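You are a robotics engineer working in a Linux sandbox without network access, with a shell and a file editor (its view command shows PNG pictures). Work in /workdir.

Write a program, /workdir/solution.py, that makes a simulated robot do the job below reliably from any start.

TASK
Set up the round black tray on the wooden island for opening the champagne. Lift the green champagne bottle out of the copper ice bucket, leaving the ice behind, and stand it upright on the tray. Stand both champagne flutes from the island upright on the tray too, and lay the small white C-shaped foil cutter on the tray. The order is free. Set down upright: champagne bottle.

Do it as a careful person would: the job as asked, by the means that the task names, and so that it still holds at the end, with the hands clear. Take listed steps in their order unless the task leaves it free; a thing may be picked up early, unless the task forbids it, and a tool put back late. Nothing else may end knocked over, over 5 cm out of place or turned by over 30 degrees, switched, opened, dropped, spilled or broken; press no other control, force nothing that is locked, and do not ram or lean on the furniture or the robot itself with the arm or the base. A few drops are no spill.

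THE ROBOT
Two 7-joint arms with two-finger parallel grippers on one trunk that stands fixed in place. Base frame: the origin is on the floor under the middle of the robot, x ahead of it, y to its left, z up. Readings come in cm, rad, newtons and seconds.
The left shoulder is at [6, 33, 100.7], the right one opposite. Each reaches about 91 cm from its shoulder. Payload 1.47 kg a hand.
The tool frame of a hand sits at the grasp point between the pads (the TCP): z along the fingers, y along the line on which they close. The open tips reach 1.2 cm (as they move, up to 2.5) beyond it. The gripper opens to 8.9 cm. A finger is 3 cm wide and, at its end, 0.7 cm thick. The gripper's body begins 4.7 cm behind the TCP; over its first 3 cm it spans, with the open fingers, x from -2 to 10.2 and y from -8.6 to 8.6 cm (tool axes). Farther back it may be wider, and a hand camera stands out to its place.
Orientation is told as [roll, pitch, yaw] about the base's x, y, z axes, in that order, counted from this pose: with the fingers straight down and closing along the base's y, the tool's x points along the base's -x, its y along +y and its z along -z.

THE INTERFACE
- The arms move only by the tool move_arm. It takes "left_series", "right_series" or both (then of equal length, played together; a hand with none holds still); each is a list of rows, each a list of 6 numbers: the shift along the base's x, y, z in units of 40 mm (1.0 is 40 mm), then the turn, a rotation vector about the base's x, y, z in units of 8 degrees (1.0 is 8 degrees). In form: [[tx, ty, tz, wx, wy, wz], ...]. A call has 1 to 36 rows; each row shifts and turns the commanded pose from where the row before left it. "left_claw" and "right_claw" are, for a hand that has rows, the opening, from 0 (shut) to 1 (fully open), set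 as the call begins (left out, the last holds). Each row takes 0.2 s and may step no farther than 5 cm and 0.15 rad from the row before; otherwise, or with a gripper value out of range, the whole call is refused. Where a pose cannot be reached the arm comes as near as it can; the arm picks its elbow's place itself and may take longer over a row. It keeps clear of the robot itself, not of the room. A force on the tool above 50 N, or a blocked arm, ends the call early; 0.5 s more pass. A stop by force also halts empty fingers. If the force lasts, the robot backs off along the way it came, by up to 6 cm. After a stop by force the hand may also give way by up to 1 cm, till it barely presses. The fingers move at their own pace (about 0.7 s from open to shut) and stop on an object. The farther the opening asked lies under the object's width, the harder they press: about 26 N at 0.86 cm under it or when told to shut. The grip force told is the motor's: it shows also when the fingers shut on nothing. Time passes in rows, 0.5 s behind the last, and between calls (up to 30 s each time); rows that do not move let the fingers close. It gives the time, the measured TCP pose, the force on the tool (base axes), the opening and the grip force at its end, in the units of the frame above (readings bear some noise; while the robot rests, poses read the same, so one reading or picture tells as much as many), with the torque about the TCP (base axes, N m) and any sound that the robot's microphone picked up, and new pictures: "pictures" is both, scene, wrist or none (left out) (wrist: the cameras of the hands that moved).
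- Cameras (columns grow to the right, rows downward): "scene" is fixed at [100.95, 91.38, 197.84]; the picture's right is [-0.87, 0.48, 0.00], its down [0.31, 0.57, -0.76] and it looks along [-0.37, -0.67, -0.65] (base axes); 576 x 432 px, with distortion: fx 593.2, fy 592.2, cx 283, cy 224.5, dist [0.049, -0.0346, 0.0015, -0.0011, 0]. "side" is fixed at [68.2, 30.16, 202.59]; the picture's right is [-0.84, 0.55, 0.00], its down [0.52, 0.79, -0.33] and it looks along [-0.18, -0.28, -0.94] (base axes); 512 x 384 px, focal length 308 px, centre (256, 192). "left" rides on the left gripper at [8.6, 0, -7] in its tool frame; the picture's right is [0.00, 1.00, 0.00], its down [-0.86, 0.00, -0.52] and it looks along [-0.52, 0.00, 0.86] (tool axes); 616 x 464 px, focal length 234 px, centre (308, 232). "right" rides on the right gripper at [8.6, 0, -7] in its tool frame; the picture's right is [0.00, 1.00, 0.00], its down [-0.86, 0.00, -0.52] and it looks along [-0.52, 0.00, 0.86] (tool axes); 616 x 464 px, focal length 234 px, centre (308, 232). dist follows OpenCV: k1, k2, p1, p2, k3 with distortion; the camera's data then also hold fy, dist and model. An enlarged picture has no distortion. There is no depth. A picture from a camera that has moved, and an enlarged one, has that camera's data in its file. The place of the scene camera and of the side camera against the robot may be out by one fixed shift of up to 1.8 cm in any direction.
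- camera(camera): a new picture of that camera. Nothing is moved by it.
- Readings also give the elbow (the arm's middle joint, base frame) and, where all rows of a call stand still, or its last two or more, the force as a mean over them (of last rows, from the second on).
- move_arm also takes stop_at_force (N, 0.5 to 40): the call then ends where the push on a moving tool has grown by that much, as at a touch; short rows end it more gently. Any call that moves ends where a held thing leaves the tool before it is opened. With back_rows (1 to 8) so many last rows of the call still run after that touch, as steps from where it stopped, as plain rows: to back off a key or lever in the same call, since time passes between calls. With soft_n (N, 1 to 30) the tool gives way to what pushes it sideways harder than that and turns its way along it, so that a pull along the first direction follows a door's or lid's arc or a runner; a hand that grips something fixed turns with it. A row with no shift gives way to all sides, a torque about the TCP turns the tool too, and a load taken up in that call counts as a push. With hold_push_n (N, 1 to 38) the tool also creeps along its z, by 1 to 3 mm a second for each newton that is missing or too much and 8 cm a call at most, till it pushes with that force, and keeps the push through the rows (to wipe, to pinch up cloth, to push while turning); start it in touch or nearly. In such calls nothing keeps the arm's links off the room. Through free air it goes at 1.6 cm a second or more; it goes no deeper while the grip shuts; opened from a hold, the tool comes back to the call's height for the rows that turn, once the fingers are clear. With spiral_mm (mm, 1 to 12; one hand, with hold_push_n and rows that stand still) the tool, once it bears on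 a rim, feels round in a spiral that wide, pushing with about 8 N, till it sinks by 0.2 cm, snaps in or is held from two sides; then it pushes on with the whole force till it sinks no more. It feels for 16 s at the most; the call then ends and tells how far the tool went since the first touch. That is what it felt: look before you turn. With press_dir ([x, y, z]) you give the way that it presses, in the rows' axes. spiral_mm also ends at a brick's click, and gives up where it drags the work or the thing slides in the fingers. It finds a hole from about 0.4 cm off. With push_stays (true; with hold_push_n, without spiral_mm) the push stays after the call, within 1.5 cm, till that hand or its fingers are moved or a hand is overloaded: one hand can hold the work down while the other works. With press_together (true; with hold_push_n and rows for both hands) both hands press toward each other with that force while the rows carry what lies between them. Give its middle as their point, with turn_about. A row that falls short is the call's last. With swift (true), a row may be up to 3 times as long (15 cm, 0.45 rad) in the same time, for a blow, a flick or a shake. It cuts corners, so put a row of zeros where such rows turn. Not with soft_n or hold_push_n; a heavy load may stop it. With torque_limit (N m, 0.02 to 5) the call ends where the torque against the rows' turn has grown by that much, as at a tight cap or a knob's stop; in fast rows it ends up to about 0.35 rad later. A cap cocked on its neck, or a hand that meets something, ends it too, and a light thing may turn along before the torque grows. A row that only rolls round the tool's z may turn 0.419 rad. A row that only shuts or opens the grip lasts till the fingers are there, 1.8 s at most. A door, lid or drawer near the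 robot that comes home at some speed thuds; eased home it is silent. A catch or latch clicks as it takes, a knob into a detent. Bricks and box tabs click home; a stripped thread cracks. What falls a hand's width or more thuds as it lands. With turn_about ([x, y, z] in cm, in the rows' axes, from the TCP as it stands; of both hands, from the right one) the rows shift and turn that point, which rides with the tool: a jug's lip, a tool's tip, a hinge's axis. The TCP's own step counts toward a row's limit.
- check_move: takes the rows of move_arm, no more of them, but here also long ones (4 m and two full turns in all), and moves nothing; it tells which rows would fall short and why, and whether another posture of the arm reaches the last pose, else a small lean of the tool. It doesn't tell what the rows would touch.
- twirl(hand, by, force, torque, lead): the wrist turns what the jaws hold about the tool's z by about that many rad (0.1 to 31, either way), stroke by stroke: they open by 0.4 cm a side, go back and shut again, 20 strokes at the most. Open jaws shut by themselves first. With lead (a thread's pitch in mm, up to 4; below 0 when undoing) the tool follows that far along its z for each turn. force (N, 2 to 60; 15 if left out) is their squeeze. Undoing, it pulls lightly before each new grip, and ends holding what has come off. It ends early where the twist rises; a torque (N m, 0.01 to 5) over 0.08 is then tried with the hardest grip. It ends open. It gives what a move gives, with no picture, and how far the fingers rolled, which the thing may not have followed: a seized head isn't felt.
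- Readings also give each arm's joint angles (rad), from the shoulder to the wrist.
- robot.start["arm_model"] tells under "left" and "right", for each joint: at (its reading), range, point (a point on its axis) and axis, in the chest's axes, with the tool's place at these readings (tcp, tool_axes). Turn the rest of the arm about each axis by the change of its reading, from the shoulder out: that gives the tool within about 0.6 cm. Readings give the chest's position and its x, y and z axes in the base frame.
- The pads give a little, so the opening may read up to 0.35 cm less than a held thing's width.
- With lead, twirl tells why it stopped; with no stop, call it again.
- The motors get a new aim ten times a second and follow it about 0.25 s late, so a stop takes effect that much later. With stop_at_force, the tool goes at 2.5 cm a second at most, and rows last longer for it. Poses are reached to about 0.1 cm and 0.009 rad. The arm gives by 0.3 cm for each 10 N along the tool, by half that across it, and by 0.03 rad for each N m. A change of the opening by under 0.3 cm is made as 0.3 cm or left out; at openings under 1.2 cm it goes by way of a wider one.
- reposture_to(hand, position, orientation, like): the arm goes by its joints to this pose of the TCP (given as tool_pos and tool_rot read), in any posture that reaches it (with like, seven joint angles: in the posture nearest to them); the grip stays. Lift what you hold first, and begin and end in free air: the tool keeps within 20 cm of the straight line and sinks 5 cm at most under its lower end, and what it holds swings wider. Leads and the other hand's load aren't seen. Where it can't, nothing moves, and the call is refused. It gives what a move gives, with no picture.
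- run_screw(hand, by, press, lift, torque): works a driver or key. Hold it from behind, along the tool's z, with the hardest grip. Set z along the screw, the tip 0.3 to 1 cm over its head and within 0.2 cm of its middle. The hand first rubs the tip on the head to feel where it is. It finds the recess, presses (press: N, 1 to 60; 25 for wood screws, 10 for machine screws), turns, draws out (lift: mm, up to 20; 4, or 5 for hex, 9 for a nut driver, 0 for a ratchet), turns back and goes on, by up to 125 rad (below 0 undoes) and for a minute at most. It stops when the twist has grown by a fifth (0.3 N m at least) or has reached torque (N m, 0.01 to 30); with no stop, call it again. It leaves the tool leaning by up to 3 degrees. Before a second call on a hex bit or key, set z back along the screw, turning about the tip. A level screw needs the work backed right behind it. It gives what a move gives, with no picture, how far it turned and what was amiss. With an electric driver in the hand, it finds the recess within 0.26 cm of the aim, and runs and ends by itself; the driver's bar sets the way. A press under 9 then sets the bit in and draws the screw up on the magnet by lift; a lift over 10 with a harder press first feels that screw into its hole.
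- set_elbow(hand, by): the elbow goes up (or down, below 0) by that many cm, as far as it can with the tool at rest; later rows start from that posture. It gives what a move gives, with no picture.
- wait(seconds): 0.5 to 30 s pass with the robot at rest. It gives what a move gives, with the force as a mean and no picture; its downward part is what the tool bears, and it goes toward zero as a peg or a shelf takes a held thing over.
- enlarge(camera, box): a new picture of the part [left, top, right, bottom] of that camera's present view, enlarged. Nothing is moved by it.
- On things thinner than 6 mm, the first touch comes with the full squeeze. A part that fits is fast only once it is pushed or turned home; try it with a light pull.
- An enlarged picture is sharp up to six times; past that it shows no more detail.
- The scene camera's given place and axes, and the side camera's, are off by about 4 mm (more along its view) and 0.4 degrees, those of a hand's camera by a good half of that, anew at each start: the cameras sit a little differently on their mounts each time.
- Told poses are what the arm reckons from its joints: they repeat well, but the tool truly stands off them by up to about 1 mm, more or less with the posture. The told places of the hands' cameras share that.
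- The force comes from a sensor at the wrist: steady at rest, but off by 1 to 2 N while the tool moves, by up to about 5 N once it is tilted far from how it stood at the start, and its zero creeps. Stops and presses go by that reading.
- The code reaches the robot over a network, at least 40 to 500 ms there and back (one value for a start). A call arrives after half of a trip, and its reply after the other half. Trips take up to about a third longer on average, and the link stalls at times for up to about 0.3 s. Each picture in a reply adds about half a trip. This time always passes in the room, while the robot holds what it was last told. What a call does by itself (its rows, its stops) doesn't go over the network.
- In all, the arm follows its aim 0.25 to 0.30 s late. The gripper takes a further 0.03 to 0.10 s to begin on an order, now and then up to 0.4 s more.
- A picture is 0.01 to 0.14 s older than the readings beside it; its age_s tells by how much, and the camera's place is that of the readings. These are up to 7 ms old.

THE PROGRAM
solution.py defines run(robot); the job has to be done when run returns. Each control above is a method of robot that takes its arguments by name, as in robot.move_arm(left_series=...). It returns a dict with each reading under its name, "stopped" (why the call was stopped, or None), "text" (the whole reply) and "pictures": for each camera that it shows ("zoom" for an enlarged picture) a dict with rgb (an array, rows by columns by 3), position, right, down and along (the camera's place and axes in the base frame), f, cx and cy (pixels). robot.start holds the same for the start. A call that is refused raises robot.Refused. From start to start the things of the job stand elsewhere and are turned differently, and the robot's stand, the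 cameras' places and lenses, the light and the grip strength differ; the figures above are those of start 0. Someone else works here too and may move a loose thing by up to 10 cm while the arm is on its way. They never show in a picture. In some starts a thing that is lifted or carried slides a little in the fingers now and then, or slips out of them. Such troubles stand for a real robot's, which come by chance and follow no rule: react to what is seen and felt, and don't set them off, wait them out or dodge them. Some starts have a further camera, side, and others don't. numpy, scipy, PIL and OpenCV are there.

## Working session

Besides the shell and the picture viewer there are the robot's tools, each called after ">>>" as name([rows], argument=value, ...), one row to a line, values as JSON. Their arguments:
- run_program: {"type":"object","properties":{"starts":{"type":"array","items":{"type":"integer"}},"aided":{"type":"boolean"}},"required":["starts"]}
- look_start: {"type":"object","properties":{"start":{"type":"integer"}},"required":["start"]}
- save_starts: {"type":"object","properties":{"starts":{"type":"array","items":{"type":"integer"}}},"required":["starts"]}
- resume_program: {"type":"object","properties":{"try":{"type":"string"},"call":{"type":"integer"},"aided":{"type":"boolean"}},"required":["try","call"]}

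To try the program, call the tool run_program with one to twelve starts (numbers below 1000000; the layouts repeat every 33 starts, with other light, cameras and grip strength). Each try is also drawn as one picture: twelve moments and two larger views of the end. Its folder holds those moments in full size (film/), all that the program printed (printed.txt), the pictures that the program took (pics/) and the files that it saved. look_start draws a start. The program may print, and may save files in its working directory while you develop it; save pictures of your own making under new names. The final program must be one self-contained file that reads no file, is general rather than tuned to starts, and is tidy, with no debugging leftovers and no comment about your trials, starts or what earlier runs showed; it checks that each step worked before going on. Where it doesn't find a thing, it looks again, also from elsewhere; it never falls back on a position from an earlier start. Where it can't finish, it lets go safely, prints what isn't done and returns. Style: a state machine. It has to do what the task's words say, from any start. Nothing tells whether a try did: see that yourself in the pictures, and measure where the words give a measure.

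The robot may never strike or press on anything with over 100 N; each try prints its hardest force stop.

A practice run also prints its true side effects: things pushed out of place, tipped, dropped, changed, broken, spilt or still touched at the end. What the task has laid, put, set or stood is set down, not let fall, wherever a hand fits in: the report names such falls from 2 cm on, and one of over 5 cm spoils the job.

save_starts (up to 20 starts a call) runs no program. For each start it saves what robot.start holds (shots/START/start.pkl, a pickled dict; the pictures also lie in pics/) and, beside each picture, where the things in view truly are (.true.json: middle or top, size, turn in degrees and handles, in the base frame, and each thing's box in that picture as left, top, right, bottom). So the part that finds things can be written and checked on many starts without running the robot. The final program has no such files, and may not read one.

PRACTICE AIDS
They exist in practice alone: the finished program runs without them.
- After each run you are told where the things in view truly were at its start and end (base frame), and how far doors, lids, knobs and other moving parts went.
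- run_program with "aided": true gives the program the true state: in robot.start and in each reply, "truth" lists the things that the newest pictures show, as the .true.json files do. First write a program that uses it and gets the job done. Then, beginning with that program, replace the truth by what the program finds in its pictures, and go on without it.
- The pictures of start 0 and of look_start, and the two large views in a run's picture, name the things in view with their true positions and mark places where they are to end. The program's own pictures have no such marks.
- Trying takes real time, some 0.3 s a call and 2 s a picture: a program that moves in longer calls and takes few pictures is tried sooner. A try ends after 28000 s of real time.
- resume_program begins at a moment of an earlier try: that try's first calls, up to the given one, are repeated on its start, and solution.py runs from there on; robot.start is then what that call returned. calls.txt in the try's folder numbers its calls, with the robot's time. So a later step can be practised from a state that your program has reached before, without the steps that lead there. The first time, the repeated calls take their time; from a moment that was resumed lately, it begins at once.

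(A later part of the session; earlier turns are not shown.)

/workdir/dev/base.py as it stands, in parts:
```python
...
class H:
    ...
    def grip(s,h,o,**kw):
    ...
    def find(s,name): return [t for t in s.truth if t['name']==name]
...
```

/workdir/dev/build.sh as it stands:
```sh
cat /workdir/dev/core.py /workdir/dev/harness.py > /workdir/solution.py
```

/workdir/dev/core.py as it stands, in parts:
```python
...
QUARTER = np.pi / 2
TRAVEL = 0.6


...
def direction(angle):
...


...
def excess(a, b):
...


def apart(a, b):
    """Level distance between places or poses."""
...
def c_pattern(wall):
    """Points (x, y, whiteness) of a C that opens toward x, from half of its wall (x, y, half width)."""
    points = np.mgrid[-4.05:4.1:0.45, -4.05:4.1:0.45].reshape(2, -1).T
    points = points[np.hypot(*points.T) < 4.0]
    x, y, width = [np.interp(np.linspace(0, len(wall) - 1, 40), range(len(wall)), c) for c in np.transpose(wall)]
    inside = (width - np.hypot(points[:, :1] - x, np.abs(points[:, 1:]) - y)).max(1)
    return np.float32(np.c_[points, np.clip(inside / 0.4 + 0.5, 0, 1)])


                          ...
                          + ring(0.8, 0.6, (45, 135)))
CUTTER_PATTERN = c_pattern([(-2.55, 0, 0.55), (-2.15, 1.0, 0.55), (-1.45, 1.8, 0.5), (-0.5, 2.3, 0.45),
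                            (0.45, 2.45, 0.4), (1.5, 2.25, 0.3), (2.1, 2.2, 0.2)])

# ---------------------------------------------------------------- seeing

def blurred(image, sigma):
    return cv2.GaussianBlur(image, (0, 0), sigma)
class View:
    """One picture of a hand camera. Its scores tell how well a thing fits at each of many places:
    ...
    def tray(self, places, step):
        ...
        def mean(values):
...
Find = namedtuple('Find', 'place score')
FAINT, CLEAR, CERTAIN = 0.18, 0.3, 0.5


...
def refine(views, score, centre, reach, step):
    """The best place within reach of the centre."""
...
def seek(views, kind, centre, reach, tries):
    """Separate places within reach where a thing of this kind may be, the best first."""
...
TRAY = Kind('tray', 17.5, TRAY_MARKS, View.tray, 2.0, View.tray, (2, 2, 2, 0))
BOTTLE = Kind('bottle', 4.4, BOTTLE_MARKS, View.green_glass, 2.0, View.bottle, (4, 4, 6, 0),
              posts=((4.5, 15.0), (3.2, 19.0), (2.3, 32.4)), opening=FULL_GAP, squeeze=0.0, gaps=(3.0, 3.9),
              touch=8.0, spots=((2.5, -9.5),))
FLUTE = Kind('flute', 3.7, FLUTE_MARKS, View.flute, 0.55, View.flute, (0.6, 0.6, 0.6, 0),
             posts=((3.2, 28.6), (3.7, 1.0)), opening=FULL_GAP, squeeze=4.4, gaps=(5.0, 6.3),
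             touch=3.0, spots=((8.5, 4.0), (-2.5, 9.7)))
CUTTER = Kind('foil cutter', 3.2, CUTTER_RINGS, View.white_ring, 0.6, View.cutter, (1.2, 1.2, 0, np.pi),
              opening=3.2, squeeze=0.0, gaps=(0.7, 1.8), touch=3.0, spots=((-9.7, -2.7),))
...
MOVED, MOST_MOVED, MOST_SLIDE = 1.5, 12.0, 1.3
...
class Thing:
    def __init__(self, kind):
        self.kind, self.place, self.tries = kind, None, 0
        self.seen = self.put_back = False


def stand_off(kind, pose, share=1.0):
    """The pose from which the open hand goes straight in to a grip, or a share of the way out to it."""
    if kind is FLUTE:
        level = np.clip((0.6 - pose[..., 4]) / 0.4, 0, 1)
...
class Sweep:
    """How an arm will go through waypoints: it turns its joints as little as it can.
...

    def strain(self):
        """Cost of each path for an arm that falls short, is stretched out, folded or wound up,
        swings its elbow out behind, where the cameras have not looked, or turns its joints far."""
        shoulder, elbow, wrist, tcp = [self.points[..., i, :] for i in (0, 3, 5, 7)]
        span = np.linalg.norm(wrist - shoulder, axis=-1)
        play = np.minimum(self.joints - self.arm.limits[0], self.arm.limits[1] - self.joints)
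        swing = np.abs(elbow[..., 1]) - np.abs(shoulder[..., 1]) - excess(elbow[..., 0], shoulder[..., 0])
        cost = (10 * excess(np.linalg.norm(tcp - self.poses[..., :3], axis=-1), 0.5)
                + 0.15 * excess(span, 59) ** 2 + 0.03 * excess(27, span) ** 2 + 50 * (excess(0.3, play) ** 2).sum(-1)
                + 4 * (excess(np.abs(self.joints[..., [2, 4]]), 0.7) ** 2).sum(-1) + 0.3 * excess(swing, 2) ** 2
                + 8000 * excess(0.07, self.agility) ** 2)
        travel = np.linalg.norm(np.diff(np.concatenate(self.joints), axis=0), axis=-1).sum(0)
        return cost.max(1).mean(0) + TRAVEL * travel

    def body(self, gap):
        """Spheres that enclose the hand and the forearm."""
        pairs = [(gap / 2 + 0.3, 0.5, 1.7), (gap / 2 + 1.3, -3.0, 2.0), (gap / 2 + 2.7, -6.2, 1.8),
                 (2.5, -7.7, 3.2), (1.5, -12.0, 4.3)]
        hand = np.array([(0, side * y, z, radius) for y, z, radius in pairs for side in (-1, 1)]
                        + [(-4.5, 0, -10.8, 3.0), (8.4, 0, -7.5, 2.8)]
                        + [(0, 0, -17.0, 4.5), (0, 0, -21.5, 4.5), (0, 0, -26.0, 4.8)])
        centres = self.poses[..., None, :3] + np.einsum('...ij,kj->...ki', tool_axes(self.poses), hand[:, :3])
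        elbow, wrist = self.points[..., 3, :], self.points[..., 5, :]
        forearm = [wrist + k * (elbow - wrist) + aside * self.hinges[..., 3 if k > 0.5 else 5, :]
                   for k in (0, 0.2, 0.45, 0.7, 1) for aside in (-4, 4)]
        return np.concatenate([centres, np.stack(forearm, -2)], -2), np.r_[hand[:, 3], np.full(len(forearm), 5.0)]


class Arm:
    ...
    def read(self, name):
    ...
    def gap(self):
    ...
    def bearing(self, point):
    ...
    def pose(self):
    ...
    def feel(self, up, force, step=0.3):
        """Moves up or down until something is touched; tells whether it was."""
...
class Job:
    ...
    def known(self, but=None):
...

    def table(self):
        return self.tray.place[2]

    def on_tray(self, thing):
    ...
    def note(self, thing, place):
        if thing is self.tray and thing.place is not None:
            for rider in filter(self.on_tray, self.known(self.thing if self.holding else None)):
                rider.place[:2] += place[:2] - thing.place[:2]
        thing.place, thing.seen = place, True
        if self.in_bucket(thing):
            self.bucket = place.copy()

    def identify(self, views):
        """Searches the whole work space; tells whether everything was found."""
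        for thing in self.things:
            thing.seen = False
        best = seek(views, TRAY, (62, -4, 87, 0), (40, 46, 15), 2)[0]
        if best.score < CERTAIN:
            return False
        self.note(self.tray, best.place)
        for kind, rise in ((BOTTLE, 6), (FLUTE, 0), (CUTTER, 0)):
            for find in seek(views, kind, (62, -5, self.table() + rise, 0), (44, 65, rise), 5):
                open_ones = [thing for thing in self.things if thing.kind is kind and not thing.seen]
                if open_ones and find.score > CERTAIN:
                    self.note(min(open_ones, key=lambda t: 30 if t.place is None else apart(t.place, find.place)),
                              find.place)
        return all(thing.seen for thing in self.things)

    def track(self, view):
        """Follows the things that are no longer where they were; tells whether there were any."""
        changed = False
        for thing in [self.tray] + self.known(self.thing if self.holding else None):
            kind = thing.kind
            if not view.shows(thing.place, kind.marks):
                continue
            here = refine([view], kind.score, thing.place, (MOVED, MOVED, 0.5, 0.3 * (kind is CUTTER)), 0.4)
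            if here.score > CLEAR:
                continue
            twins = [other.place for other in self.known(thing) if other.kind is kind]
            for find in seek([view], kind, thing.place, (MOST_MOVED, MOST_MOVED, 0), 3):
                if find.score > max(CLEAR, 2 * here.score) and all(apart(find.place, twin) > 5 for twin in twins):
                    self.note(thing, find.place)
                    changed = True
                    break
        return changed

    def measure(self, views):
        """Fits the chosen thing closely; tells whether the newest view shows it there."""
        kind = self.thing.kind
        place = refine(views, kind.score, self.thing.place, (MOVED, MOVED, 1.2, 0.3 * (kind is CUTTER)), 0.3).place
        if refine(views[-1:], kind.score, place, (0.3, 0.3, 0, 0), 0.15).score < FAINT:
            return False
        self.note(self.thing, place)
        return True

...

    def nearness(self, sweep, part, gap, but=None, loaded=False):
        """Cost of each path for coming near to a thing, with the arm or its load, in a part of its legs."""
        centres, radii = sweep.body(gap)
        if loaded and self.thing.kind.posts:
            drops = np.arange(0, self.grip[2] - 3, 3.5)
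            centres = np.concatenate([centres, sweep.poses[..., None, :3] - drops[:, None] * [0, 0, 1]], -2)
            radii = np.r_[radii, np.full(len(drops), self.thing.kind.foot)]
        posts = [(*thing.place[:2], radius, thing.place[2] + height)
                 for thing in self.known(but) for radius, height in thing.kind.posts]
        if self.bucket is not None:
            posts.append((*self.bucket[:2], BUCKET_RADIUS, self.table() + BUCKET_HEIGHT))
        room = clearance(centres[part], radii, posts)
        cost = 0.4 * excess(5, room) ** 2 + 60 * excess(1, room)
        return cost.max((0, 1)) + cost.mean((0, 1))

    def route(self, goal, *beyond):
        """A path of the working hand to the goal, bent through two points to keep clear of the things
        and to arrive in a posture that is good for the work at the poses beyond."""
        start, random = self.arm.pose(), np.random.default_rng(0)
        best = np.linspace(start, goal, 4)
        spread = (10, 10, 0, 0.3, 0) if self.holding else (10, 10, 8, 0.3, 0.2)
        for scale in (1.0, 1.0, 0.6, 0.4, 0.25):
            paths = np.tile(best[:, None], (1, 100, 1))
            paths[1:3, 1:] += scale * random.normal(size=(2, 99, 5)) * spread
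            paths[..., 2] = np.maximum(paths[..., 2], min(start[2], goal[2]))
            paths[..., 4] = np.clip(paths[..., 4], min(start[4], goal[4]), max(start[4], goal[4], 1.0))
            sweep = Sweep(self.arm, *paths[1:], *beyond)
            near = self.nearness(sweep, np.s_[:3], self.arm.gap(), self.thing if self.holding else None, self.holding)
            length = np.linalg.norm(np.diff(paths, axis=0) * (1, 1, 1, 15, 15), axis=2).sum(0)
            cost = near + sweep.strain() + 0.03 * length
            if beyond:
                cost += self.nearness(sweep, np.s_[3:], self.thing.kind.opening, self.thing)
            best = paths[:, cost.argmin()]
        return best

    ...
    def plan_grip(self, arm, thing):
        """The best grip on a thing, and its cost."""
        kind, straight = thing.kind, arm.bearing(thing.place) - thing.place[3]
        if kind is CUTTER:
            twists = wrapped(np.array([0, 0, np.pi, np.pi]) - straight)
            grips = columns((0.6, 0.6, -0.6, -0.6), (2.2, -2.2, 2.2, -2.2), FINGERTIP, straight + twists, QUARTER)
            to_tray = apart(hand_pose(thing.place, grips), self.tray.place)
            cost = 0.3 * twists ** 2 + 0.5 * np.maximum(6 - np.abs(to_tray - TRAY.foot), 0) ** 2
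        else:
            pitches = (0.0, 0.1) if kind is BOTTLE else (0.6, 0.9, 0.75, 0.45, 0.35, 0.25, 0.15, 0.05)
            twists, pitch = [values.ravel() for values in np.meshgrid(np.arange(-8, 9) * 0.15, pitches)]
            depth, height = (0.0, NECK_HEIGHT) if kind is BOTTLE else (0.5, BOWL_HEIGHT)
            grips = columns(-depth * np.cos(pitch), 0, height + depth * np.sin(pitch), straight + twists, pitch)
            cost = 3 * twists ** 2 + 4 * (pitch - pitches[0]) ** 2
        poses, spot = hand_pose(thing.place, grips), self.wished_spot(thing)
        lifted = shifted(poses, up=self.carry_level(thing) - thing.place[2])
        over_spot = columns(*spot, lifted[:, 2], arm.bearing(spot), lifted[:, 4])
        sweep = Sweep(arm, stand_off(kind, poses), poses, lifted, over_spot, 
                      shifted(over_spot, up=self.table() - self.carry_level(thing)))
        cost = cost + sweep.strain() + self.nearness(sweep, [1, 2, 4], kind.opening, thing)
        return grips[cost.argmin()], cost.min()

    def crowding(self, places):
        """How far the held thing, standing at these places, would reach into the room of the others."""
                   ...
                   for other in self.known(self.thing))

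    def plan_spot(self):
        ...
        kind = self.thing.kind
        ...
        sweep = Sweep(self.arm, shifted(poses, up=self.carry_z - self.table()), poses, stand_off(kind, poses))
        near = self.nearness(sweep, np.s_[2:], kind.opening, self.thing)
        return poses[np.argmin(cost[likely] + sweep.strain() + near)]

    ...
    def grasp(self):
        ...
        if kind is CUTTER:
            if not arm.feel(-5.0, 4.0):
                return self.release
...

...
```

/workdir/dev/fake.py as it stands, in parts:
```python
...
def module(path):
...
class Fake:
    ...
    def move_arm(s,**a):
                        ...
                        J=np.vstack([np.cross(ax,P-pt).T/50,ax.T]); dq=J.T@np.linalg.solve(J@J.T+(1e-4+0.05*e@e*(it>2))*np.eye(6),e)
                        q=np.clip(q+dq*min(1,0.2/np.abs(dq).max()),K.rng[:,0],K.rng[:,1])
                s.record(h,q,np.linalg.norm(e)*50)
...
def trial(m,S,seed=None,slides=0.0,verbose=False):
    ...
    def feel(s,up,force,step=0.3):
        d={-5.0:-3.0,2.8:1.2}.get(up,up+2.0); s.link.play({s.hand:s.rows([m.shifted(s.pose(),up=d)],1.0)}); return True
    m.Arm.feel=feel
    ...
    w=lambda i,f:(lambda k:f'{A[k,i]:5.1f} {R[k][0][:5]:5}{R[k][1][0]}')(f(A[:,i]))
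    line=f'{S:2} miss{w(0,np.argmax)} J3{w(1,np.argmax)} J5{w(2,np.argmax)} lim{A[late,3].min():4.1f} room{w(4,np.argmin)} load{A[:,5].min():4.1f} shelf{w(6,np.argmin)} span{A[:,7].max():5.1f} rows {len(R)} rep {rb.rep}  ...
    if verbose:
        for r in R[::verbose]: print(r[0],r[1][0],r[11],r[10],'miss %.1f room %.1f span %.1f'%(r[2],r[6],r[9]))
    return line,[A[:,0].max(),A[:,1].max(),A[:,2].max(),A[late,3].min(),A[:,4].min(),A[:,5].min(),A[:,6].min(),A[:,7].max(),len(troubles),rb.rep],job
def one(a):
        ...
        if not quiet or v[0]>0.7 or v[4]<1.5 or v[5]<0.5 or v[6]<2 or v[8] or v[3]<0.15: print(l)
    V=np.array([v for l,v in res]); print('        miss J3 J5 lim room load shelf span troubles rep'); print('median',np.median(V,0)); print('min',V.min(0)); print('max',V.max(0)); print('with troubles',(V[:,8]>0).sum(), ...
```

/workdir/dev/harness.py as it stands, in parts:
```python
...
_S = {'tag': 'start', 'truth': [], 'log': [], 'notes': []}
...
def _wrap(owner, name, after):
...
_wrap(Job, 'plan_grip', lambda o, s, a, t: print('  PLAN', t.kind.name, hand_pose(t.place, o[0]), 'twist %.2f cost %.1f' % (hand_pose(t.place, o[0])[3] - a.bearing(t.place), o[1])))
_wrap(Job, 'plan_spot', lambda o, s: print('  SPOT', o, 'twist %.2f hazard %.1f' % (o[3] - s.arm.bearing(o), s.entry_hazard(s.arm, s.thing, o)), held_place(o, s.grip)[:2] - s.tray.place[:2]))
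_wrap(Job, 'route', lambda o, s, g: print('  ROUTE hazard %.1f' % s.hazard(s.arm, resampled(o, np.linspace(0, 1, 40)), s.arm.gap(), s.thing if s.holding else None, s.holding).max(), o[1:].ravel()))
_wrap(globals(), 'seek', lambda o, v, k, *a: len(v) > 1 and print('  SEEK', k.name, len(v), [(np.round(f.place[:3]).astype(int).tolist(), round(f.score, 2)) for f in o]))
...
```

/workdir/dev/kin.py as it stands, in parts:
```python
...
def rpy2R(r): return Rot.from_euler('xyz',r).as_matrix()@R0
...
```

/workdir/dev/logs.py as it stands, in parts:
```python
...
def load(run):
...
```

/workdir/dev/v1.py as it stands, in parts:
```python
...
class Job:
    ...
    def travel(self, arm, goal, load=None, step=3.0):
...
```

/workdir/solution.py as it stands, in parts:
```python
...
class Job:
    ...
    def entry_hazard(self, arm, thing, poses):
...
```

```bash
cd /workdir && python3 - <<'E'
s=open('dev/core.py').read()
def swap(a,b,new):
    global s
    i=s.index(a); j=s.index(b,i); s=s[:i]+new+s[j:]
def rep(a,b):
    global s
    assert s.count(a)==1,(s.count(a),a); s=s.replace(a,b)
rep("TRAVEL = 0.6\n","")
swap("    def strain(self):","    def body(self, gap)",'''    def travel(self):
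        return np.linalg.norm(np.diff(np.concatenate(self.joints), axis=0), axis=-1).sum(0)

    def strain(self, part):
        """Cost of each path, in a part of its legs, for postures that are hard to reach or to steer."""
        shoulder, elbow, wrist, tcp = [self.points[..., i, :] for i in (0, 3, 5, 7)]
        span = np.linalg.norm(wrist - shoulder, axis=-1)
        play = np.minimum(self.joints - self.arm.limits[0], self.arm.limits[1] - self.joints)
        swing = np.abs(elbow[..., 1]) - np.abs(shoulder[..., 1]) - excess(elbow[..., 0], shoulder[..., 0])
        short = 20 * excess(np.linalg.norm(tcp - self.poses[..., :3], axis=-1), 0.5)
        stretched, folded = 0.1 * excess(span, 59) ** 2, 0.03 * excess(27, span) ** 2
        wound = (4 * excess(np.abs(self.joints[..., [2, 4]]), 0.7) ** 2).sum(-1) + (50 * excess(0.3, play) ** 2).sum(-1)
        singular = 8000 * excess(0.07, self.agility) ** 2
        out_behind = 1.5 * excess(swing, 1) ** 2        # where the cameras have not looked
        return (short + stretched + folded + wound + singular + out_behind)[part].max(1).mean(0)

''')
swap("    def nearness(self","        if self.bucket is not None:\n            posts.append",'''    def nearness(self, sweep, part, gap, things, loaded=False):
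        """Cost of each path, in a part of its legs, for coming near to the things with the arm or its load."""
        centres, radii = sweep.body(gap)
        if loaded and self.thing.kind.posts:
            drops = np.arange(0, self.grip[2] - 3, 3.5)
            centres = np.concatenate([centres, sweep.poses[..., None, :3] - drops[:, None] * [0, 0, 1]], -2)
            radii = np.r_[radii, np.full(len(drops), self.thing.kind.foot)]
        posts = [(*thing.place[:2], radius, thing.place[2] + height)
                 for thing in things for radius, height in thing.kind.posts]
''')
rep("self.arm.gap(), self.thing if self.holding else None, self.holding)\n","self.arm.gap(), self.standing(), self.holding)\n")
rep("cost = near + sweep.strain() + 0.03 * length","cost = near + sweep.strain(np.s_[:]) + 0.6 * sweep.travel() + 0.03 * length")
rep("self.thing.kind.opening, self.thing)\n            best","self.thing.kind.opening, self.known(self.thing))\n            best")
s=s.replace("self.known(self.thing if self.holding else None)","self.standing()")
rep("    def table(self):",'''    def standing(self):
        return self.known(self.thing if self.holding else None)

    def table(self):''')
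swap("        cost = cost + sweep.strain() + self.nearness(sweep, [1, 2, 4]","    def crowding(",'''        cost = cost + sweep.strain([1, 2, 4]) + self.nearness(sweep, [1, 2], kind.opening, self.known(thing))
        waiting = [other for other in self.known(thing) if not self.on_tray(other)]
        barred = np.minimum(self.nearness(sweep, [3, 4], kind.opening, waiting), 15)
        return grips[cost.argmin()], (cost + barred)[cost.argmin()]

''')
rep('''"""The best grip on a thing, and its cost."""''','''"""The best grip on a thing, and its cost, which is higher while other things bar the way to the tray."""''')
rep("self.nearness(sweep, np.s_[2:], kind.opening, self.thing)","self.nearness(sweep, [2], kind.opening, self.standing())")
rep("cost[likely] + sweep.strain() + near","cost[likely] + sweep.strain([1, 2]) + near")
open('dev/core.py','w').write(s)
E
cat >> dev/fake.py <<'E'
E
python3 - <<'E'
s=open('/workdir/dev/fake.py').read()
s=s.replace("q=np.clip(q+dq*min(1,0.2/np.abs(dq).max()),K.rng[:,0],K.rng[:,1])","q=np.clip(q+dq*min(1,0.2/np.abs(dq).max()),K.rng[:,0],K.rng[:,1]); q[3]=max(q[3],0.5)")
s=s.replace("    line=f'{S:2} miss","    sp=[t.place for t in job.things]; gapf=min(m.apart(a,b) for i,a in enumerate(sp) for b in sp[:i])\n    line=f'{S:2}/{seed} sp{gapf:3.0f} miss").replace("len(troubles),rb.rep],job","len(troubles),rb.rep,gapf],job").replace("troubles rep'","troubles rep spacing'")
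open('/workdir/dev/fake.py','w').write(s)
E
export OMP_NUM_THREADS=1 OPENBLAS_NUM_THREADS=1; time python3 dev/fake.py dev/core.py '[0]' 0
```

```text
 0/0 sp  9 miss  0.0 approl J3  0.7 approl J5  0.7 closel lim 0.9 room  3.2 approl load 2.4 shelf  5.2 surver span 61.0 rows 583 rep 1 [] 
 1/0 sp 12 miss  0.0 surver J3  1.5 relear J5  0.9 survel lim 0.7 room  3.1 survel load 4.2 shelf 12.5 surver span 60.7 rows 603 rep 0 [] 
 2/0 sp 12 miss  0.0 set_dr J3  1.5 relear J5  0.7 closel lim 0.8 room  3.2 approl load 4.2 shelf 12.1 surver span 60.7 rows 551 rep 0 [] 
 3/0 sp 11 miss  0.0 lift r J3  0.8 appror J5  0.9 appror lim 0.9 room  2.6 approl load 4.2 shelf 10.5 surver span 60.8 rows 588 rep 0 [] 
 4/0 sp 12 miss  0.0 set_dr J3  1.5 relear J5  0.6 survel lim 0.8 room  3.2 approl load 4.2 shelf 12.1 surver span 63.5 rows 535 rep 0 [] 
 5/0 sp 12 miss  0.0 carryl J3  1.5 relear J5  0.7 closel lim 0.9 room  3.2 approl load 4.2 shelf 16.5 surver span 62.9 rows 583 rep 0 [] 
 6/0 sp 12 miss  0.0 set_dr J3  1.5 relear J5  0.4 approl lim 0.8 room  2.7 approl load 4.2 shelf 12.1 surver span 60.7 rows 582 rep 0 [] 
 7/0 sp 12 miss  0.0 releal J3  1.5 relear J5  0.5 approl lim 0.9 room  2.6 approl load 4.2 shelf 11.5 surver span 58.4 rows 553 rep 0 [] 
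 8/0 sp 12 miss  0.0 releal J3  1.8 carryr J5  0.8 approl lim 0.9 room  3.2 approl load 4.2 shelf 10.5 surver span 62.7 rows 555 rep 0 [] 
 9/0 sp 12 miss  0.0 set_dr J3  1.5 relear J5  0.5 set_dl lim 0.7 room  2.7 approl load 4.2 shelf 16.6 surver span 62.9 rows 582 rep 0 [] 
10/0 sp 12 miss  0.0 lift r J3  1.0 approl J5  0.8 appror lim 0.7 room  2.9 approl load 4.2 shelf 12.9 surver span 61.3 rows 584 rep 0 [] 
11/0 sp 12 miss  0.0 approl J3  1.2 appror J5  1.6 closer lim 0.6 room  2.7 approl load 4.2 shelf 28.1 surver span 62.0 rows 605 rep 0 [] 
12/0 sp 12 miss  0.0 approl J3  1.5 relear J5  0.3 approl lim 0.9 room  3.2 approl load 4.2 shelf 15.9 surver span 64.3 rows 559 rep 0 [] 
13/0 sp 12 miss  0.0 survel J3  1.9 carryr J5  0.4 survel lim 0.9 room  2.6 approl load 4.2 shelf  5.5 surver span 60.6 rows 589 rep 0 [] 
14/0 sp 12 miss  0.0 releal J3  1.5 relear J5  0.7 closel lim 0.8 room  2.9 approl load 4.2 shelf 21.3 surver span 63.1 rows 565 rep 0 [] 
15/0 sp 12 miss  0.0 approl J3  1.0 appror J5  2.3 choosr lim 0.2 room  3.2 approl load 4.2 shelf 21.6 surver span 59.0 rows 630 rep 1 [] 
16/0 sp 12 miss  0.0 approl J3  1.5 relear J5  0.9 releal lim 0.9 room  2.9 survel load 4.2 shelf 11.2 surver span 61.8 rows 596 rep 0 [] 
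17/0 sp 12 miss  0.0 surver J3  1.5 relear J5  0.4 approl lim 0.7 room  3.0 approl load 4.2 shelf  8.2 closer span 58.7 rows 594 rep 0 [] 
18/0 sp 12 miss  0.0 approl J3  1.5 relear J5  0.5 releal lim 0.9 room  2.7 approl load 4.2 shelf 11.4 surver span 60.3 rows 539 rep 0 [] 
19/0 sp 12 miss  0.0 approl J3  1.4 relear J5  0.9 closel lim 0.8 room  3.2 approl load 4.2 shelf 15.5 surver span 62.9 rows 569 rep 0 [] 
20/0 sp 12 miss  0.0 set_dr J3  1.5 relear J5  0.5 approl lim 0.7 room  3.2 approl load 4.2 shelf 15.3 surver span 64.5 rows 572 rep 0 [] 
21/0 sp 12 miss  0.0 approl J3  0.6 approl J5  0.4 appror lim 0.9 room  3.2 approl load 4.2 shelf  8.5 surver span 62.6 rows 578 rep 0 [] 
22/0 sp 12 miss  0.0 approl J3  1.6 carryr J5  0.7 closel lim 0.6 room  2.7 approl load 4.2 shelf  3.9 surver span 61.7 rows 614 rep 0 [] 
23/0 sp 12 miss  0.0 closer J3  1.0 appror J5  1.5 closer lim 0.7 room  2.9 approl load 4.2 shelf 19.6 surver span 59.9 rows 576 rep 0 [] 
24/0 sp 12 miss  0.0 carryl J3  1.5 relear J5  0.6 closel lim 0.7 room  2.7 approl load 4.2 shelf 12.1 surver span 60.7 rows 580 rep 0 [] 
25/0 sp 12 miss  0.0 approl J3  1.5 relear J5  0.5 relear lim 0.7 room  2.6 approl load 4.2 shelf 12.5 surver span 60.2 rows 560 rep 0 [] 
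26/0 sp 12 miss  0.0 lift r J3  0.7 approl J5  0.8 closer lim 0.9 room  2.7 approl load 4.2 shelf  7.7 surver span 58.4 rows 613 rep 0 [] 
27/0 sp 12 miss  0.0 set_dr J3  1.5 relear J5  0.4 set_dl lim 0.7 room  3.2 approl load 4.2 shelf  7.8 surver span 59.9 rows 571 rep 0 [] 
28/0 sp 12 miss  0.0 appror J3  1.0 approl J5  0.6 appror lim 0.6 room  3.2 approl load 4.2 shelf 15.0 surver span 59.9 rows 599 rep 0 [] 
29/0 sp 12 miss  0.0 carryl J3  1.5 relear J5  0.3 closel lim 0.9 room  2.6 closel load 4.2 shelf 11.1 surver span 62.9 rows 542 rep 0 [] 
30/0 sp 12 miss  0.0 approl J3  1.7 relear J5  0.5 carryr lim 0.9 room  2.9 choosr load 4.2 shelf  8.3 surver span 62.9 rows 572 rep 0 [] 
31/0 sp  9 miss  0.0 carryl J3  1.5 relear J5  1.2 closel lim 0.7 room  3.2 approl load 2.9 shelf 15.5 surver span 64.4 rows 534 rep 0 [] 
32/0 sp 12 miss  0.0 approl J3  1.5 relear J5  0.5 survel lim 0.7 room  2.7 approl load 4.2 shelf  7.8 surver span 58.7 rows 563 rep 0 [] 
        miss J3 J5 lim room load shelf span troubles rep spacing
median [ 0.02  1.5   0.59  0.75  2.9   4.19 12.12 60.95  0.    0.   12.38]
min [ 0.02  0.56  0.34  0.16  2.58  2.38  3.9  58.41  0.    0.    8.88]
max [ 0.03  1.88  2.29  0.94  3.23  4.2  28.08 64.47  0.    1.   12.43]
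with troubles 0 of 33 repostures 2.0
real	1m56.331s
user	3m24.636s
sys	0m9.279s
```

```bash
cd /workdir && cp dev/core.py dev/core_b.py && export OMP_NUM_THREADS=1 OPENBLAS_NUM_THREADS=1; (python3 dev/fake.py dev/core_b.py '[1,2,3]' 0.1 q > /tmp/fake_b.txt 2>&1 &) ; for r in runs/012_* runs/013_*; do echo $r; grep -E "SEEK (flute|bottle)" $r/debug.txt | tail -n +3 | tail -2 | cut -c1-200; done
```

```text
runs/012_start0
  SEEK bottle 6 [([72, -5, 88], 2.09)]
  SEEK flute 6 [([75, 15, 88], 0.82), ([83, 5, 88], 0.62), ([45, -3, 88], 0.29), ([22, -62, 88], 0.22), ([45, -8, 88], 0.21)]
runs/012_start23
  SEEK bottle 6 [([43, -18, 89], 1.44)]
  SEEK flute 6 [([54, -1, 89], 1.09), ([58, -11, 89], 0.7), ([42, -20, 89], 0.32), ([45, -25, 89], 0.29), ([24, -44, 89], 0.21)]
runs/012_start3
  SEEK bottle 6 [([67, -14, 88], 2.16)]
  SEEK flute 6 [([72, 5, 88], 1.27), ([80, -5, 88], 0.86), ([48, -3, 88], 0.27), ([58, -22, 88], 0.23), ([20, -66, 88], 0.2)]
runs/013_start1
  SEEK bottle 6 [([67, -9, 89], 1.89)]
  SEEK flute 6 [([71, 11, 89], 0.94), ([79, 1, 89], 0.72), ([22, -68, 89], 0.27), ([21, -62, 89], 0.21), ([52, -34, 89], 0.2)]
runs/013_start10
  SEEK bottle 6 [([61, -14, 88], 2.13)]
  SEEK flute 6 [([68, 5, 88], 0.84), ([73, -6, 88], 0.81), ([36, -20, 88], 0.29), ([21, -42, 88], 0.26), ([45, 6, 88], 0.24)]
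runs/013_start11
  SEEK bottle 6 [([43, -27, 88], 1.12), ([42, -20, 95], 0.34)]
  SEEK flute 6 [([57, -23, 88], 1.15), ([55, -12, 88], 1.1), ([43, -27, 88], 0.86), ([41, -13, 88], 0.23), ([33, -56, 88], 0.23)]
runs/013_start12
  SEEK bottle 6 [([66, -13, 88], 2.11)]
  SEEK flute 6 [([72, 5, 88], 1.07), ([79, -4, 88], 0.79), ([48, -2, 88], 0.27), ([48, 4, 88], 0.26), ([22, -42, 88], 0.21)]
runs/013_start13
runs/013_start2
  SEEK bottle 6 [([67, -9, 88], 2.01)]
  SEEK flute 6 [([71, 10, 88], 0.85), ([79, 0, 88], 0.52), ([48, 0, 88], 0.3), ([58, -18, 88], 0.28), ([48, 9, 88], 0.26)]
runs/013_start4
  SEEK bottle 6 [([67, -8, 88], 2.16)]
  SEEK flute 6 [([71, 10, 88], 0.89), ([79, 1, 88], 0.73), ([48, 0, 88], 0.32), ([48, 8, 88], 0.28), ([20, -64, 88], 0.22)]
runs/013_start5
  SEEK bottle 6 [([66, -14, 88], 2.04)]
  SEEK flute 6 [([72, 4, 88], 0.69), ([79, -5, 88], 0.51), ([48, -2, 88], 0.26), ([48, 3, 88], 0.21), ([19, -38, 88], 0.21)]
runs/013_start6
  SEEK bottle 6 [([66, -9, 89], 1.93)]
  SEEK flute 6 [([71, 10, 88], 0.85), ([78, 1, 88], 0.66), ([48, 1, 88], 0.31), ([48, 7, 88], 0.27), ([52, -34, 88], 0.25)]
runs/013_start7
  SEEK bottle 8 [([62, -9, 88], 3.21)]
  SEEK flute 8 [([68, 10, 87], 1.06), ([75, 0, 87], 0.82), ([45, -38, 87], 0.39), ([45, -2, 87], 0.29), ([38, -21, 87], 0.23)]
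runs/013_start8
runs/013_start9
  SEEK bottle 6 [([67, -13, 89], 2.07)]
  SEEK flute 6 [([72, 5, 89], 1.07), ([78, -5, 89], 0.8), ([48, -2, 89], 0.25), ([48, 5, 89], 0.19), ([21, -65, 89], 0.19)]
```

```bash
cd /workdir && cat > dev/ev7.py <<'E'
import sys,glob,numpy as np; sys.path.insert(0,'dev'); import fake; from logs import load; from kin import rpy2R
m=fake.module('dev/core.py'); np.set_printoptions(precision=2,suppress=True)
base=m.CUTTER_PATTERN.copy(); sets=[]
for run in sorted(glob.glob('runs/01[23]_*'))[:12]:
    P=[p for p in load('/workdir/'+run) if p['tag']=='cutter close_in' and p['cam']=='left'][-3:]
    T=[t for p in P for t in (p['truth'] or []) if t['name']=='foil cutter']
    if not T: continue
    t=T[-1]; a=np.radians(t['yaw']); c=np.array(t['centre'][:2])+1.3*m.direction(a-m.QUARTER)+0.5*m.direction(a)
    sets.append(([m.View(p,np.array(p['now']['left_tool_pos']),rpy2R(p['now']['left_tool_rot']),p['now']['left_finger_gap']) for p in P],np.r_[c,t['foot_top_z'][0],a]))
for sc in (1.0,1.03,1.06,1.09):
    m.CUTTER_PATTERN=base*np.float32([sc,sc,1]); E=[]
    for V,tr in sets:
        f=m.refine(V,m.View.cutter,tr,(1.5,1.5,2.0,0.3),0.3); E.append(np.r_[f.place-tr,f.score/3])
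    print(sc,np.mean(E,0),np.std(E,0))
E
OMP_NUM_THREADS=1 python3 dev/ev7.py
```

```text
1.0 [ 0.25 -0.07  0.67  0.01  0.58] [0.28 0.28 0.3  0.03 0.02]
1.03 [0.16 0.02 0.26 0.02 0.59] [0.21 0.2  0.33 0.03 0.02]
1.06 [ 0.06  0.12 -0.19  0.02  0.59] [0.18 0.16 0.33 0.03 0.02]
1.09 [-0.02  0.21 -0.57  0.01  0.59] [0.24 0.2  0.33 0.04 0.02]
```

```bash
cd /workdir && python3 - <<'E'
s=open('dev/core.py').read()
def swap(a,b,new):
    global s
    i=s.index(a); j=s.index(b,i); s=s[:i]+new+s[j:]
def rep(a,b):
    global s
    assert s.count(a)==1,(s.count(a),a); s=s.replace(a,b)
swap("CUTTER_PATTERN = c_pattern(","\n\n# ---------------------------------------------------------------- seeing",'''CUTTER_PATTERN = c_pattern([(-2.68, 0, 0.58), (-2.26, 1.05, 0.58), (-1.52, 1.89, 0.52), (-0.52, 2.42, 0.47),
                            (0.47, 2.57, 0.42), (1.58, 2.36, 0.32), (2.2, 2.31, 0.21)])
''')
rep("np.mgrid[-4.05:4.1:0.45, -4.05:4.1:0.45]","np.mgrid[-4.23:4.3:0.47, -4.23:4.3:0.47]")
rep("np.hypot(*points.T) < 4.0]","np.hypot(*points.T) < 4.2]")
swap("        for kind, rise in ((BOTTLE, 6)","    def track(",'''        for kind, rise in ((BOTTLE, 6), (FLUTE, 0), (CUTTER, 0)):
            finds = seek(views, kind, (62, -5, self.table() + rise, 0), (44, 65, rise), 5)
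            fits = [thing.fit(views, 0.5) for thing in self.known() if thing.kind is kind]
            finds += [Find(fit.place, fit.score + FAMILIAR) for fit in fits]
            for place, score in sorted(finds, key=lambda find: -find.score):
                missing = [thing for thing in self.things if thing.kind is kind and not thing.seen]
                free = all(apart(place, thing.place) > 5 for thing in self.things if thing.seen)
                if missing and free and score > CERTAIN:
                    self.note(min(missing, key=lambda t: 30 if t.place is None else apart(t.place, place)), place)
        return all(thing.seen for thing in self.things)

''')
rep("here = refine([view], kind.score, thing.place, (MOVED, MOVED, 0.5, 0.3 * (kind is CUTTER)), 0.4)","here = thing.fit([view], 0.5)")
rep("place = refine(views, kind.score, self.thing.place, (MOVED, MOVED, 1.2, 0.3 * (kind is CUTTER)), 0.3).place","place = self.thing.fit(views, 1.2).place")
rep('''        self.seen = self.put_back = False
''','''        self.seen = self.put_back = False

    def fit(self, views, rise):
        """The best fit close to where the thing is believed to be."""
        return refine(views, self.kind.score, self.place, (MOVED, MOVED, rise, 0.3 * (self.kind is CUTTER)), 0.3)
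''')
rep("FAINT, CLEAR, CERTAIN = 0.18, 0.3, 0.5","FAINT, CLEAR, CERTAIN = 0.18, 0.3, 0.5\nFAMILIAR = 0.25     # what is added to the score of a thing that is where it was before")
rep('''            twins = [other.place for other in self.known(thing) if other.kind is kind]
''','''            others = [other.place for other in self.known(thing) if kind is not TRAY]
''')
rep("all(apart(find.place, twin) > 5 for twin in twins)","all(apart(find.place, other) > 5 for other in others)")
rep("arm.feel(-5.0, 4.0)","arm.feel(-6.0, 4.0)")
open('dev/core.py','w').write(s)

h=open('dev/harness.py').read()
import re
h=h.replace("'twist %.2f hazard %.1f' % (o[3] - s.arm.bearing(o), s.entry_hazard(s.arm, s.thing, o))","'twist %.2f' % (o[3] - s.arm.bearing(o))")
i=h.index("_wrap(Job, 'route'"); j=h.index("\n",i)
h=h[:i]+'''def _route(o, s, *a):
    w = Sweep(s.arm, *o[1:, None])
    print('  ROUTE hazard %.1f' % s.nearness(w, np.s_[:], s.arm.gap(), s.standing(), s.holding)[0], 'strain %.1f' % w.strain(np.s_[:])[0], 'agility %.3f' % w.agility.min(), 'q', w.joints[-1, -1, 0], o[1:].ravel())
_wrap(Job, 'route', _route)
_wrap(Arm, 'unwind', lambda o, s, p: (print('  UNWOUND', s.hand, s.read('joint angles'), s.pose()), _S['notes'].append('unwound ' + s.hand)))'''+h[j:]
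open('dev/harness.py','w').write(h)
f=open('dev/fake.py').read().replace("{-5.0:-3.0,","{-5.0:-3.0,-6.0:-3.0,"); open('dev/fake.py','w').write(f)
E
sh dev/build.sh; python3 -c "import ast;ast.parse(open('solution.py').read())"; cat /tmp/fake_b.txt
```

```text
(no output)
```

>>> run_program(starts=[13,8,15,20,22,30], aided=true)

```text
start 13: the program ran to its end; ended at 299 s after 170 calls; force stops 0; side effects: none; picture: runs/014_start13/film.png
truly, at the start (base frame, cm): champagne bottle middle [62.0, -34.0, 112.0], turned 90.0 degrees; round tray middle [74.0, 5.0, 89.2], turned 90.0 degrees; foil cutter middle [56.9, 27.3, 88.6], turned -170.0 degrees; champagne flute middle [53.8, 35.1, 102.3], turned -93.0 degrees; champagne flute middle [71.6, 44.6, 102.3], turned 107.0 degrees; foil hood middle [62.6, -33.9, 127.3], turned 90.0 degrees; right bucket ring handle middle [63.0, -22.2, 103.3], turned to 0.1 degrees (shut 0.0, open 150.0)
truly, at the end (base frame, cm): champagne bottle middle [72.4, -4.6, 103.4], turned 87.0 degrees; round tray middle [74.0, 5.0, 89.2], turned 90.0 degrees; foil cutter middle [63.3, 5.7, 89.0], turned 86.0 degrees; champagne flute middle [84.6, 6.5, 102.7], turned -123.0 degrees; champagne flute middle [76.1, 14.4, 102.7], turned 82.0 degrees; right bucket ring handle middle [63.0, -22.2, 103.3], turned to 0.1 degrees (shut 0.0, open 150.0)
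truly, parts that move: right bucket ring handle turns from 0 (shut) to 150 (open) degrees: 0.1 at the start, 0.1 to 0.1 on the way, 0.1 at the end; left bucket ring handle turns from 0 (shut) to 150 (open) degrees: -0.1 at the start, -0.1 to -0.1 on the way, -0.1 at the end; foil cutter jaw turns from 0 (shut) to 22 (open) degrees: -0 at the start, -0 to -0 on the way, -0 at the end; right island drawer slides from 0 (shut) to 330 (open) mm: 0 at the start, 0 to 0 on the way, 0 at the end
['Trouble in choose: it found no way there; nothing moved', 'The tray is set up.'] bottle recover; unwound right

start 8: the program ran to its end; ended at 269 s after 193 calls; force stops 0; side effects: none; picture: runs/014_start8/film.png
truly, at the start (base frame, cm): champagne bottle middle [62.1, -39.0, 112.0], turned 90.0 degrees; round tray middle [74.0, 0.0, 89.2], turned 90.0 degrees; foil cutter middle [52.6, 24.7, 88.6], turned -15.0 degrees; champagne flute middle [60.9, 40.8, 102.3], turned 80.0 degrees; champagne flute middle [83.9, 27.7, 102.3], turned 31.0 degrees; foil hood middle [62.6, -38.9, 127.3], turned 90.0 degrees; right bucket ring handle middle [63.0, -27.2, 103.3], turned to 0.1 degrees (shut 0.0, open 150.0)
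truly, at the end (base frame, cm): champagne bottle middle [72.1, -9.1, 103.4], turned 90.0 degrees; round tray middle [74.0, 0.0, 89.2], turned 90.0 degrees; foil cutter middle [63.3, 2.4, 89.0], turned 46.0 degrees; champagne flute middle [83.6, 0.0, 102.7], turned 44.0 degrees; champagne flute middle [75.8, 10.4, 102.7], turned 22.0 degrees; right bucket ring handle middle [63.0, -27.2, 103.3], turned to 0.1 degrees (shut 0.0, open 150.0); foil hood middle [72.5, -9.0, 118.7], turned 90.0 degrees
truly, parts that move: right bucket ring handle turns from 0 (shut) to 150 (open) degrees: 0.1 at the start, 0.1 to 0.1 on the way, 0.1 at the end; left bucket ring handle turns from 0 (shut) to 150 (open) degrees: -0.1 at the start, -0.1 to -0.1 on the way, -0.1 at the end; foil cutter jaw turns from 0 (shut) to 22 (open) degrees: -0 at the start, -0 to -0 on the way, -0 at the end; right island drawer slides from 0 (shut) to 330 (open) mm: 0 at the start, 0 to 0 on the way, 0 at the end
['The tray is set up.'] cutter put_back; flute put_back

start 15: the program ran to its end; ended at 294 s after 177 calls; force stops 0; side effects: harm booked: foil torn (champagne, law fizz: 0 to 1); picture: runs/014_start15/film.png
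truly, at the start (base frame, cm): champagne bottle middle [42.1, -54.0, 112.0], turned 90.0 degrees; round tray middle [54.0, -15.0, 89.2], turned 90.0 degrees; foil cutter middle [33.7, 8.6, 88.6], turned 50.0 degrees; champagne flute middle [64.3, 22.7, 102.3], turned -133.0 degrees; champagne flute middle [78.9, 16.9, 102.3], turned -40.0 degrees; right bucket ring handle middle [43.0, -42.2, 103.3], turned to 0.1 degrees (shut 0.0, open 150.0); foil hood middle [42.6, -53.9, 127.3], turned 90.0 degrees; foil cutter jaw middle [35.7, 6.4, 88.6], turned to -0.0 degrees (shut 0.0, open 22.0); ice cube middle [41.0, -47.8, 94.8], turned -169.0 degrees; ice cube middle [37.9, -50.1, 94.8], turned -169.0 degrees; ice cube middle [45.4, -48.7, 94.4], turned 155.0 degrees; copper ice bucket middle [42.2, -54.3, 99.3], turned 86.0 degrees
truly, at the end (base frame, cm): champagne bottle middle [48.9, -23.5, 103.4], turned 107.0 degrees; round tray middle [54.0, -15.0, 89.2], turned 90.0 degrees; foil cutter middle [45.4, -11.5, 89.0], turned 167.0 degrees; champagne flute middle [62.7, -18.6, 102.7], turned 160.0 degrees; champagne flute middle [59.2, -6.7, 102.7], turned -64.0 degrees; foil hood middle [49.4, -23.3, 118.8], turned 107.0 degrees; right bucket ring handle middle [43.0, -42.2, 103.3], turned to 0.1 degrees (shut 0.0, open 150.0)
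truly, parts that move: right bucket ring handle turns from 0 (shut) to 150 (open) degrees: 0.1 at the start, 0.1 to 0.1 on the way, 0.1 at the end; foil cutter jaw turns from 0 (shut) to 22 (open) degrees: -0 at the start, -0 to -0 on the way, -0 at the end
['The tray is set up.'] bottle set_down: pop

start 20: the program ran to its end; ended at 285 s after 163 calls; force stops 0; side effects: none; picture: runs/014_start20/film.png
truly, at the start (base frame, cm): champagne bottle middle [62.1, -44.0, 112.0], turned 90.0 degrees; round tray middle [74.0, -5.0, 89.2], turned 90.0 degrees; foil cutter middle [56.9, 34.6, 88.6], turned -75.0 degrees; champagne flute middle [65.4, 20.4, 102.3], turned -128.0 degrees; champagne flute middle [81.4, 35.2, 102.3], turned 117.0 degrees
truly, at the end (base frame, cm): champagne bottle middle [71.6, -14.2, 103.4], turned 83.0 degrees; round tray middle [74.0, -5.0, 89.2], turned 90.0 degrees; foil cutter middle [63.2, -2.5, 89.0], turned 62.0 degrees; champagne flute middle [83.8, -4.9, 102.7], turned -151.0 degrees; champagne flute middle [76.2, 5.1, 102.7], turned 94.0 degrees; foil hood middle [72.1, -14.1, 118.7], turned 83.0 degrees; right bucket ring handle middle [63.0, -32.2, 103.3], turned to 0.1 degrees (shut 0.0, open 150.0)
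truly, parts that move: right bucket ring handle turns from 0 (shut) to 150 (open) degrees: 0.1 at the start, 0.1 to 0.1 on the way, 0.1 at the end; foil cutter jaw turns from 0 (shut) to 22 (open) degrees: -0 at the start, -0 to -0 on the way, -0 at the end; right island drawer slides from 0 (shut) to 330 (open) mm: 0 at the start, 0 to 0 on the way, 0 at the end
['The tray is set up.']

start 22: the program ran to its end; ended at 282 s after 173 calls; force stops 0; side effects: none; picture: runs/014_start22/film.png
truly, at the start (base frame, cm): champagne bottle middle [57.1, -34.0, 112.0], turned 90.0 degrees; round tray middle [69.0, 5.0, 89.2], turned 90.0 degrees; foil cutter middle [47.5, 29.8, 88.6], turned -174.0 degrees; champagne flute middle [61.1, 36.0, 102.3], turned 148.0 degrees; champagne flute middle [87.4, 39.1, 102.3], turned 11.0 degrees; foil hood middle [57.6, -33.9, 127.3], turned 90.0 degrees; right bucket ring handle middle [58.0, -22.2, 103.3], turned to 0.1 degrees (shut 0.0, open 150.0); ice cube middle [56.0, -27.8, 94.8], turned -169.0 degrees; copper ice bucket middle [57.2, -34.3, 99.3], turned 86.0 degrees; ice cube middle [60.4, -28.7, 94.4], turned 155.0 degrees; ice cube middle [52.1, -37.7, 94.8], turned -170.0 degrees; foil cutter jaw middle [47.6, 32.8, 88.6], turned to -0.0 degrees (shut 0.0, open 22.0); left bucket ring handle middle [56.3, -46.5, 103.3], turned to -0.1 degrees (shut 0.0, open 150.0)
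truly, at the end (base frame, cm): champagne bottle middle [67.7, -4.4, 103.4], turned 91.0 degrees; round tray middle [69.0, 5.0, 89.2], turned 90.0 degrees; foil cutter middle [58.2, 6.5, 89.0], turned 85.0 degrees; champagne flute middle [78.3, 5.5, 102.7], turned 81.0 degrees; champagne flute middle [70.9, 15.2, 102.7], turned -9.0 degrees; right bucket ring handle middle [58.0, -22.2, 103.3], turned to 0.1 degrees (shut 0.0, open 150.0); left bucket ring handle middle [56.3, -46.5, 103.3], turned to -0.1 degrees (shut 0.0, open 150.0); foil hood middle [68.2, -4.3, 118.7], turned 91.0 degrees; copper ice bucket middle [57.2, -34.3, 99.3], turned 86.0 degrees
truly, parts that move: right bucket ring handle turns from 0 (shut) to 150 (open) degrees: 0.1 at the start, 0.1 to 0.1 on the way, 0.1 at the end; foil cutter jaw turns from 0 (shut) to 22 (open) degrees: -0 at the start, -0 to -0 on the way, -0 at the end; left bucket ring handle turns from 0 (shut) to 150 (open) degrees: -0.1 at the start, -0.1 to -0.1 on the way, -0.1 at the end; right island drawer slides from 0 (shut) to 330 (open) mm: 0 at the start, 0 to 0 on the way, 0 at the end
['The tray is set up.']

start 30: the program ran to its end; ended at 299 s after 213 calls; force stops 0; side effects: none; picture: runs/014_start30/film.png
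truly, at the start (base frame, cm): champagne bottle middle [62.1, -34.0, 112.0], turned 90.0 degrees; round tray middle [74.0, 5.0, 89.2], turned 90.0 degrees; foil cutter middle [54.8, 19.3, 88.6], turned 90.0 degrees; champagne flute middle [73.2, 36.5, 102.3], turned -74.0 degrees; champagne flute middle [85.2, 33.1, 102.3], turned -119.0 degrees; left bucket ring handle middle [61.3, -46.5, 103.3], turned to -0.1 degrees (shut 0.0, open 150.0); foil hood middle [62.6, -33.9, 127.3], turned 90.0 degrees; ice cube middle [57.1, -37.7, 94.8], turned -170.0 degrees; ice cube middle [62.4, -40.7, 94.8], turned 125.0 degrees; ice cube middle [60.5, -36.8, 94.8], turned -170.0 degrees; ice cube middle [56.0, -34.1, 93.6], turned 99.0 degrees; copper ice bucket middle [62.2, -34.3, 99.3], turned 86.0 degrees; foil cutter jaw middle [57.8, 18.9, 88.6], turned to -0.0 degrees (shut 0.0, open 22.0); ice cube middle [66.0, -39.6, 93.7], turned -55.0 degrees
truly, at the end (base frame, cm): champagne bottle middle [72.4, -4.4, 103.4], turned 93.0 degrees; round tray middle [74.0, 5.0, 89.2], turned 90.0 degrees; foil cutter middle [65.2, 6.1, 89.0], turned -115.0 degrees; champagne flute middle [83.1, 5.5, 102.7], turned -116.0 degrees; champagne flute middle [75.2, 15.1, 102.7], turned -133.0 degrees; right bucket ring handle middle [63.0, -22.2, 103.3], turned to 0.1 degrees (shut 0.0, open 150.0)
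truly, parts that move: left bucket ring handle turns from 0 (shut) to 150 (open) degrees: -0.1 at the start, -0.1 to -0.1 on the way, -0.1 at the end; foil cutter jaw turns from 0 (shut) to 22 (open) degrees: -0 at the start, -0 to -0 on the way, -0 at the end; right bucket ring handle turns from 0 (shut) to 150 (open) degrees: 0.1 at the start, 0.1 to 0.1 on the way, 0.1 at the end; right island drawer slides from 0 (shut) to 330 (open) mm: 0 at the start, 0 to 0 on the way, 0 at the end
['The tray is set up.'] cutter put_back; flute put_back
```

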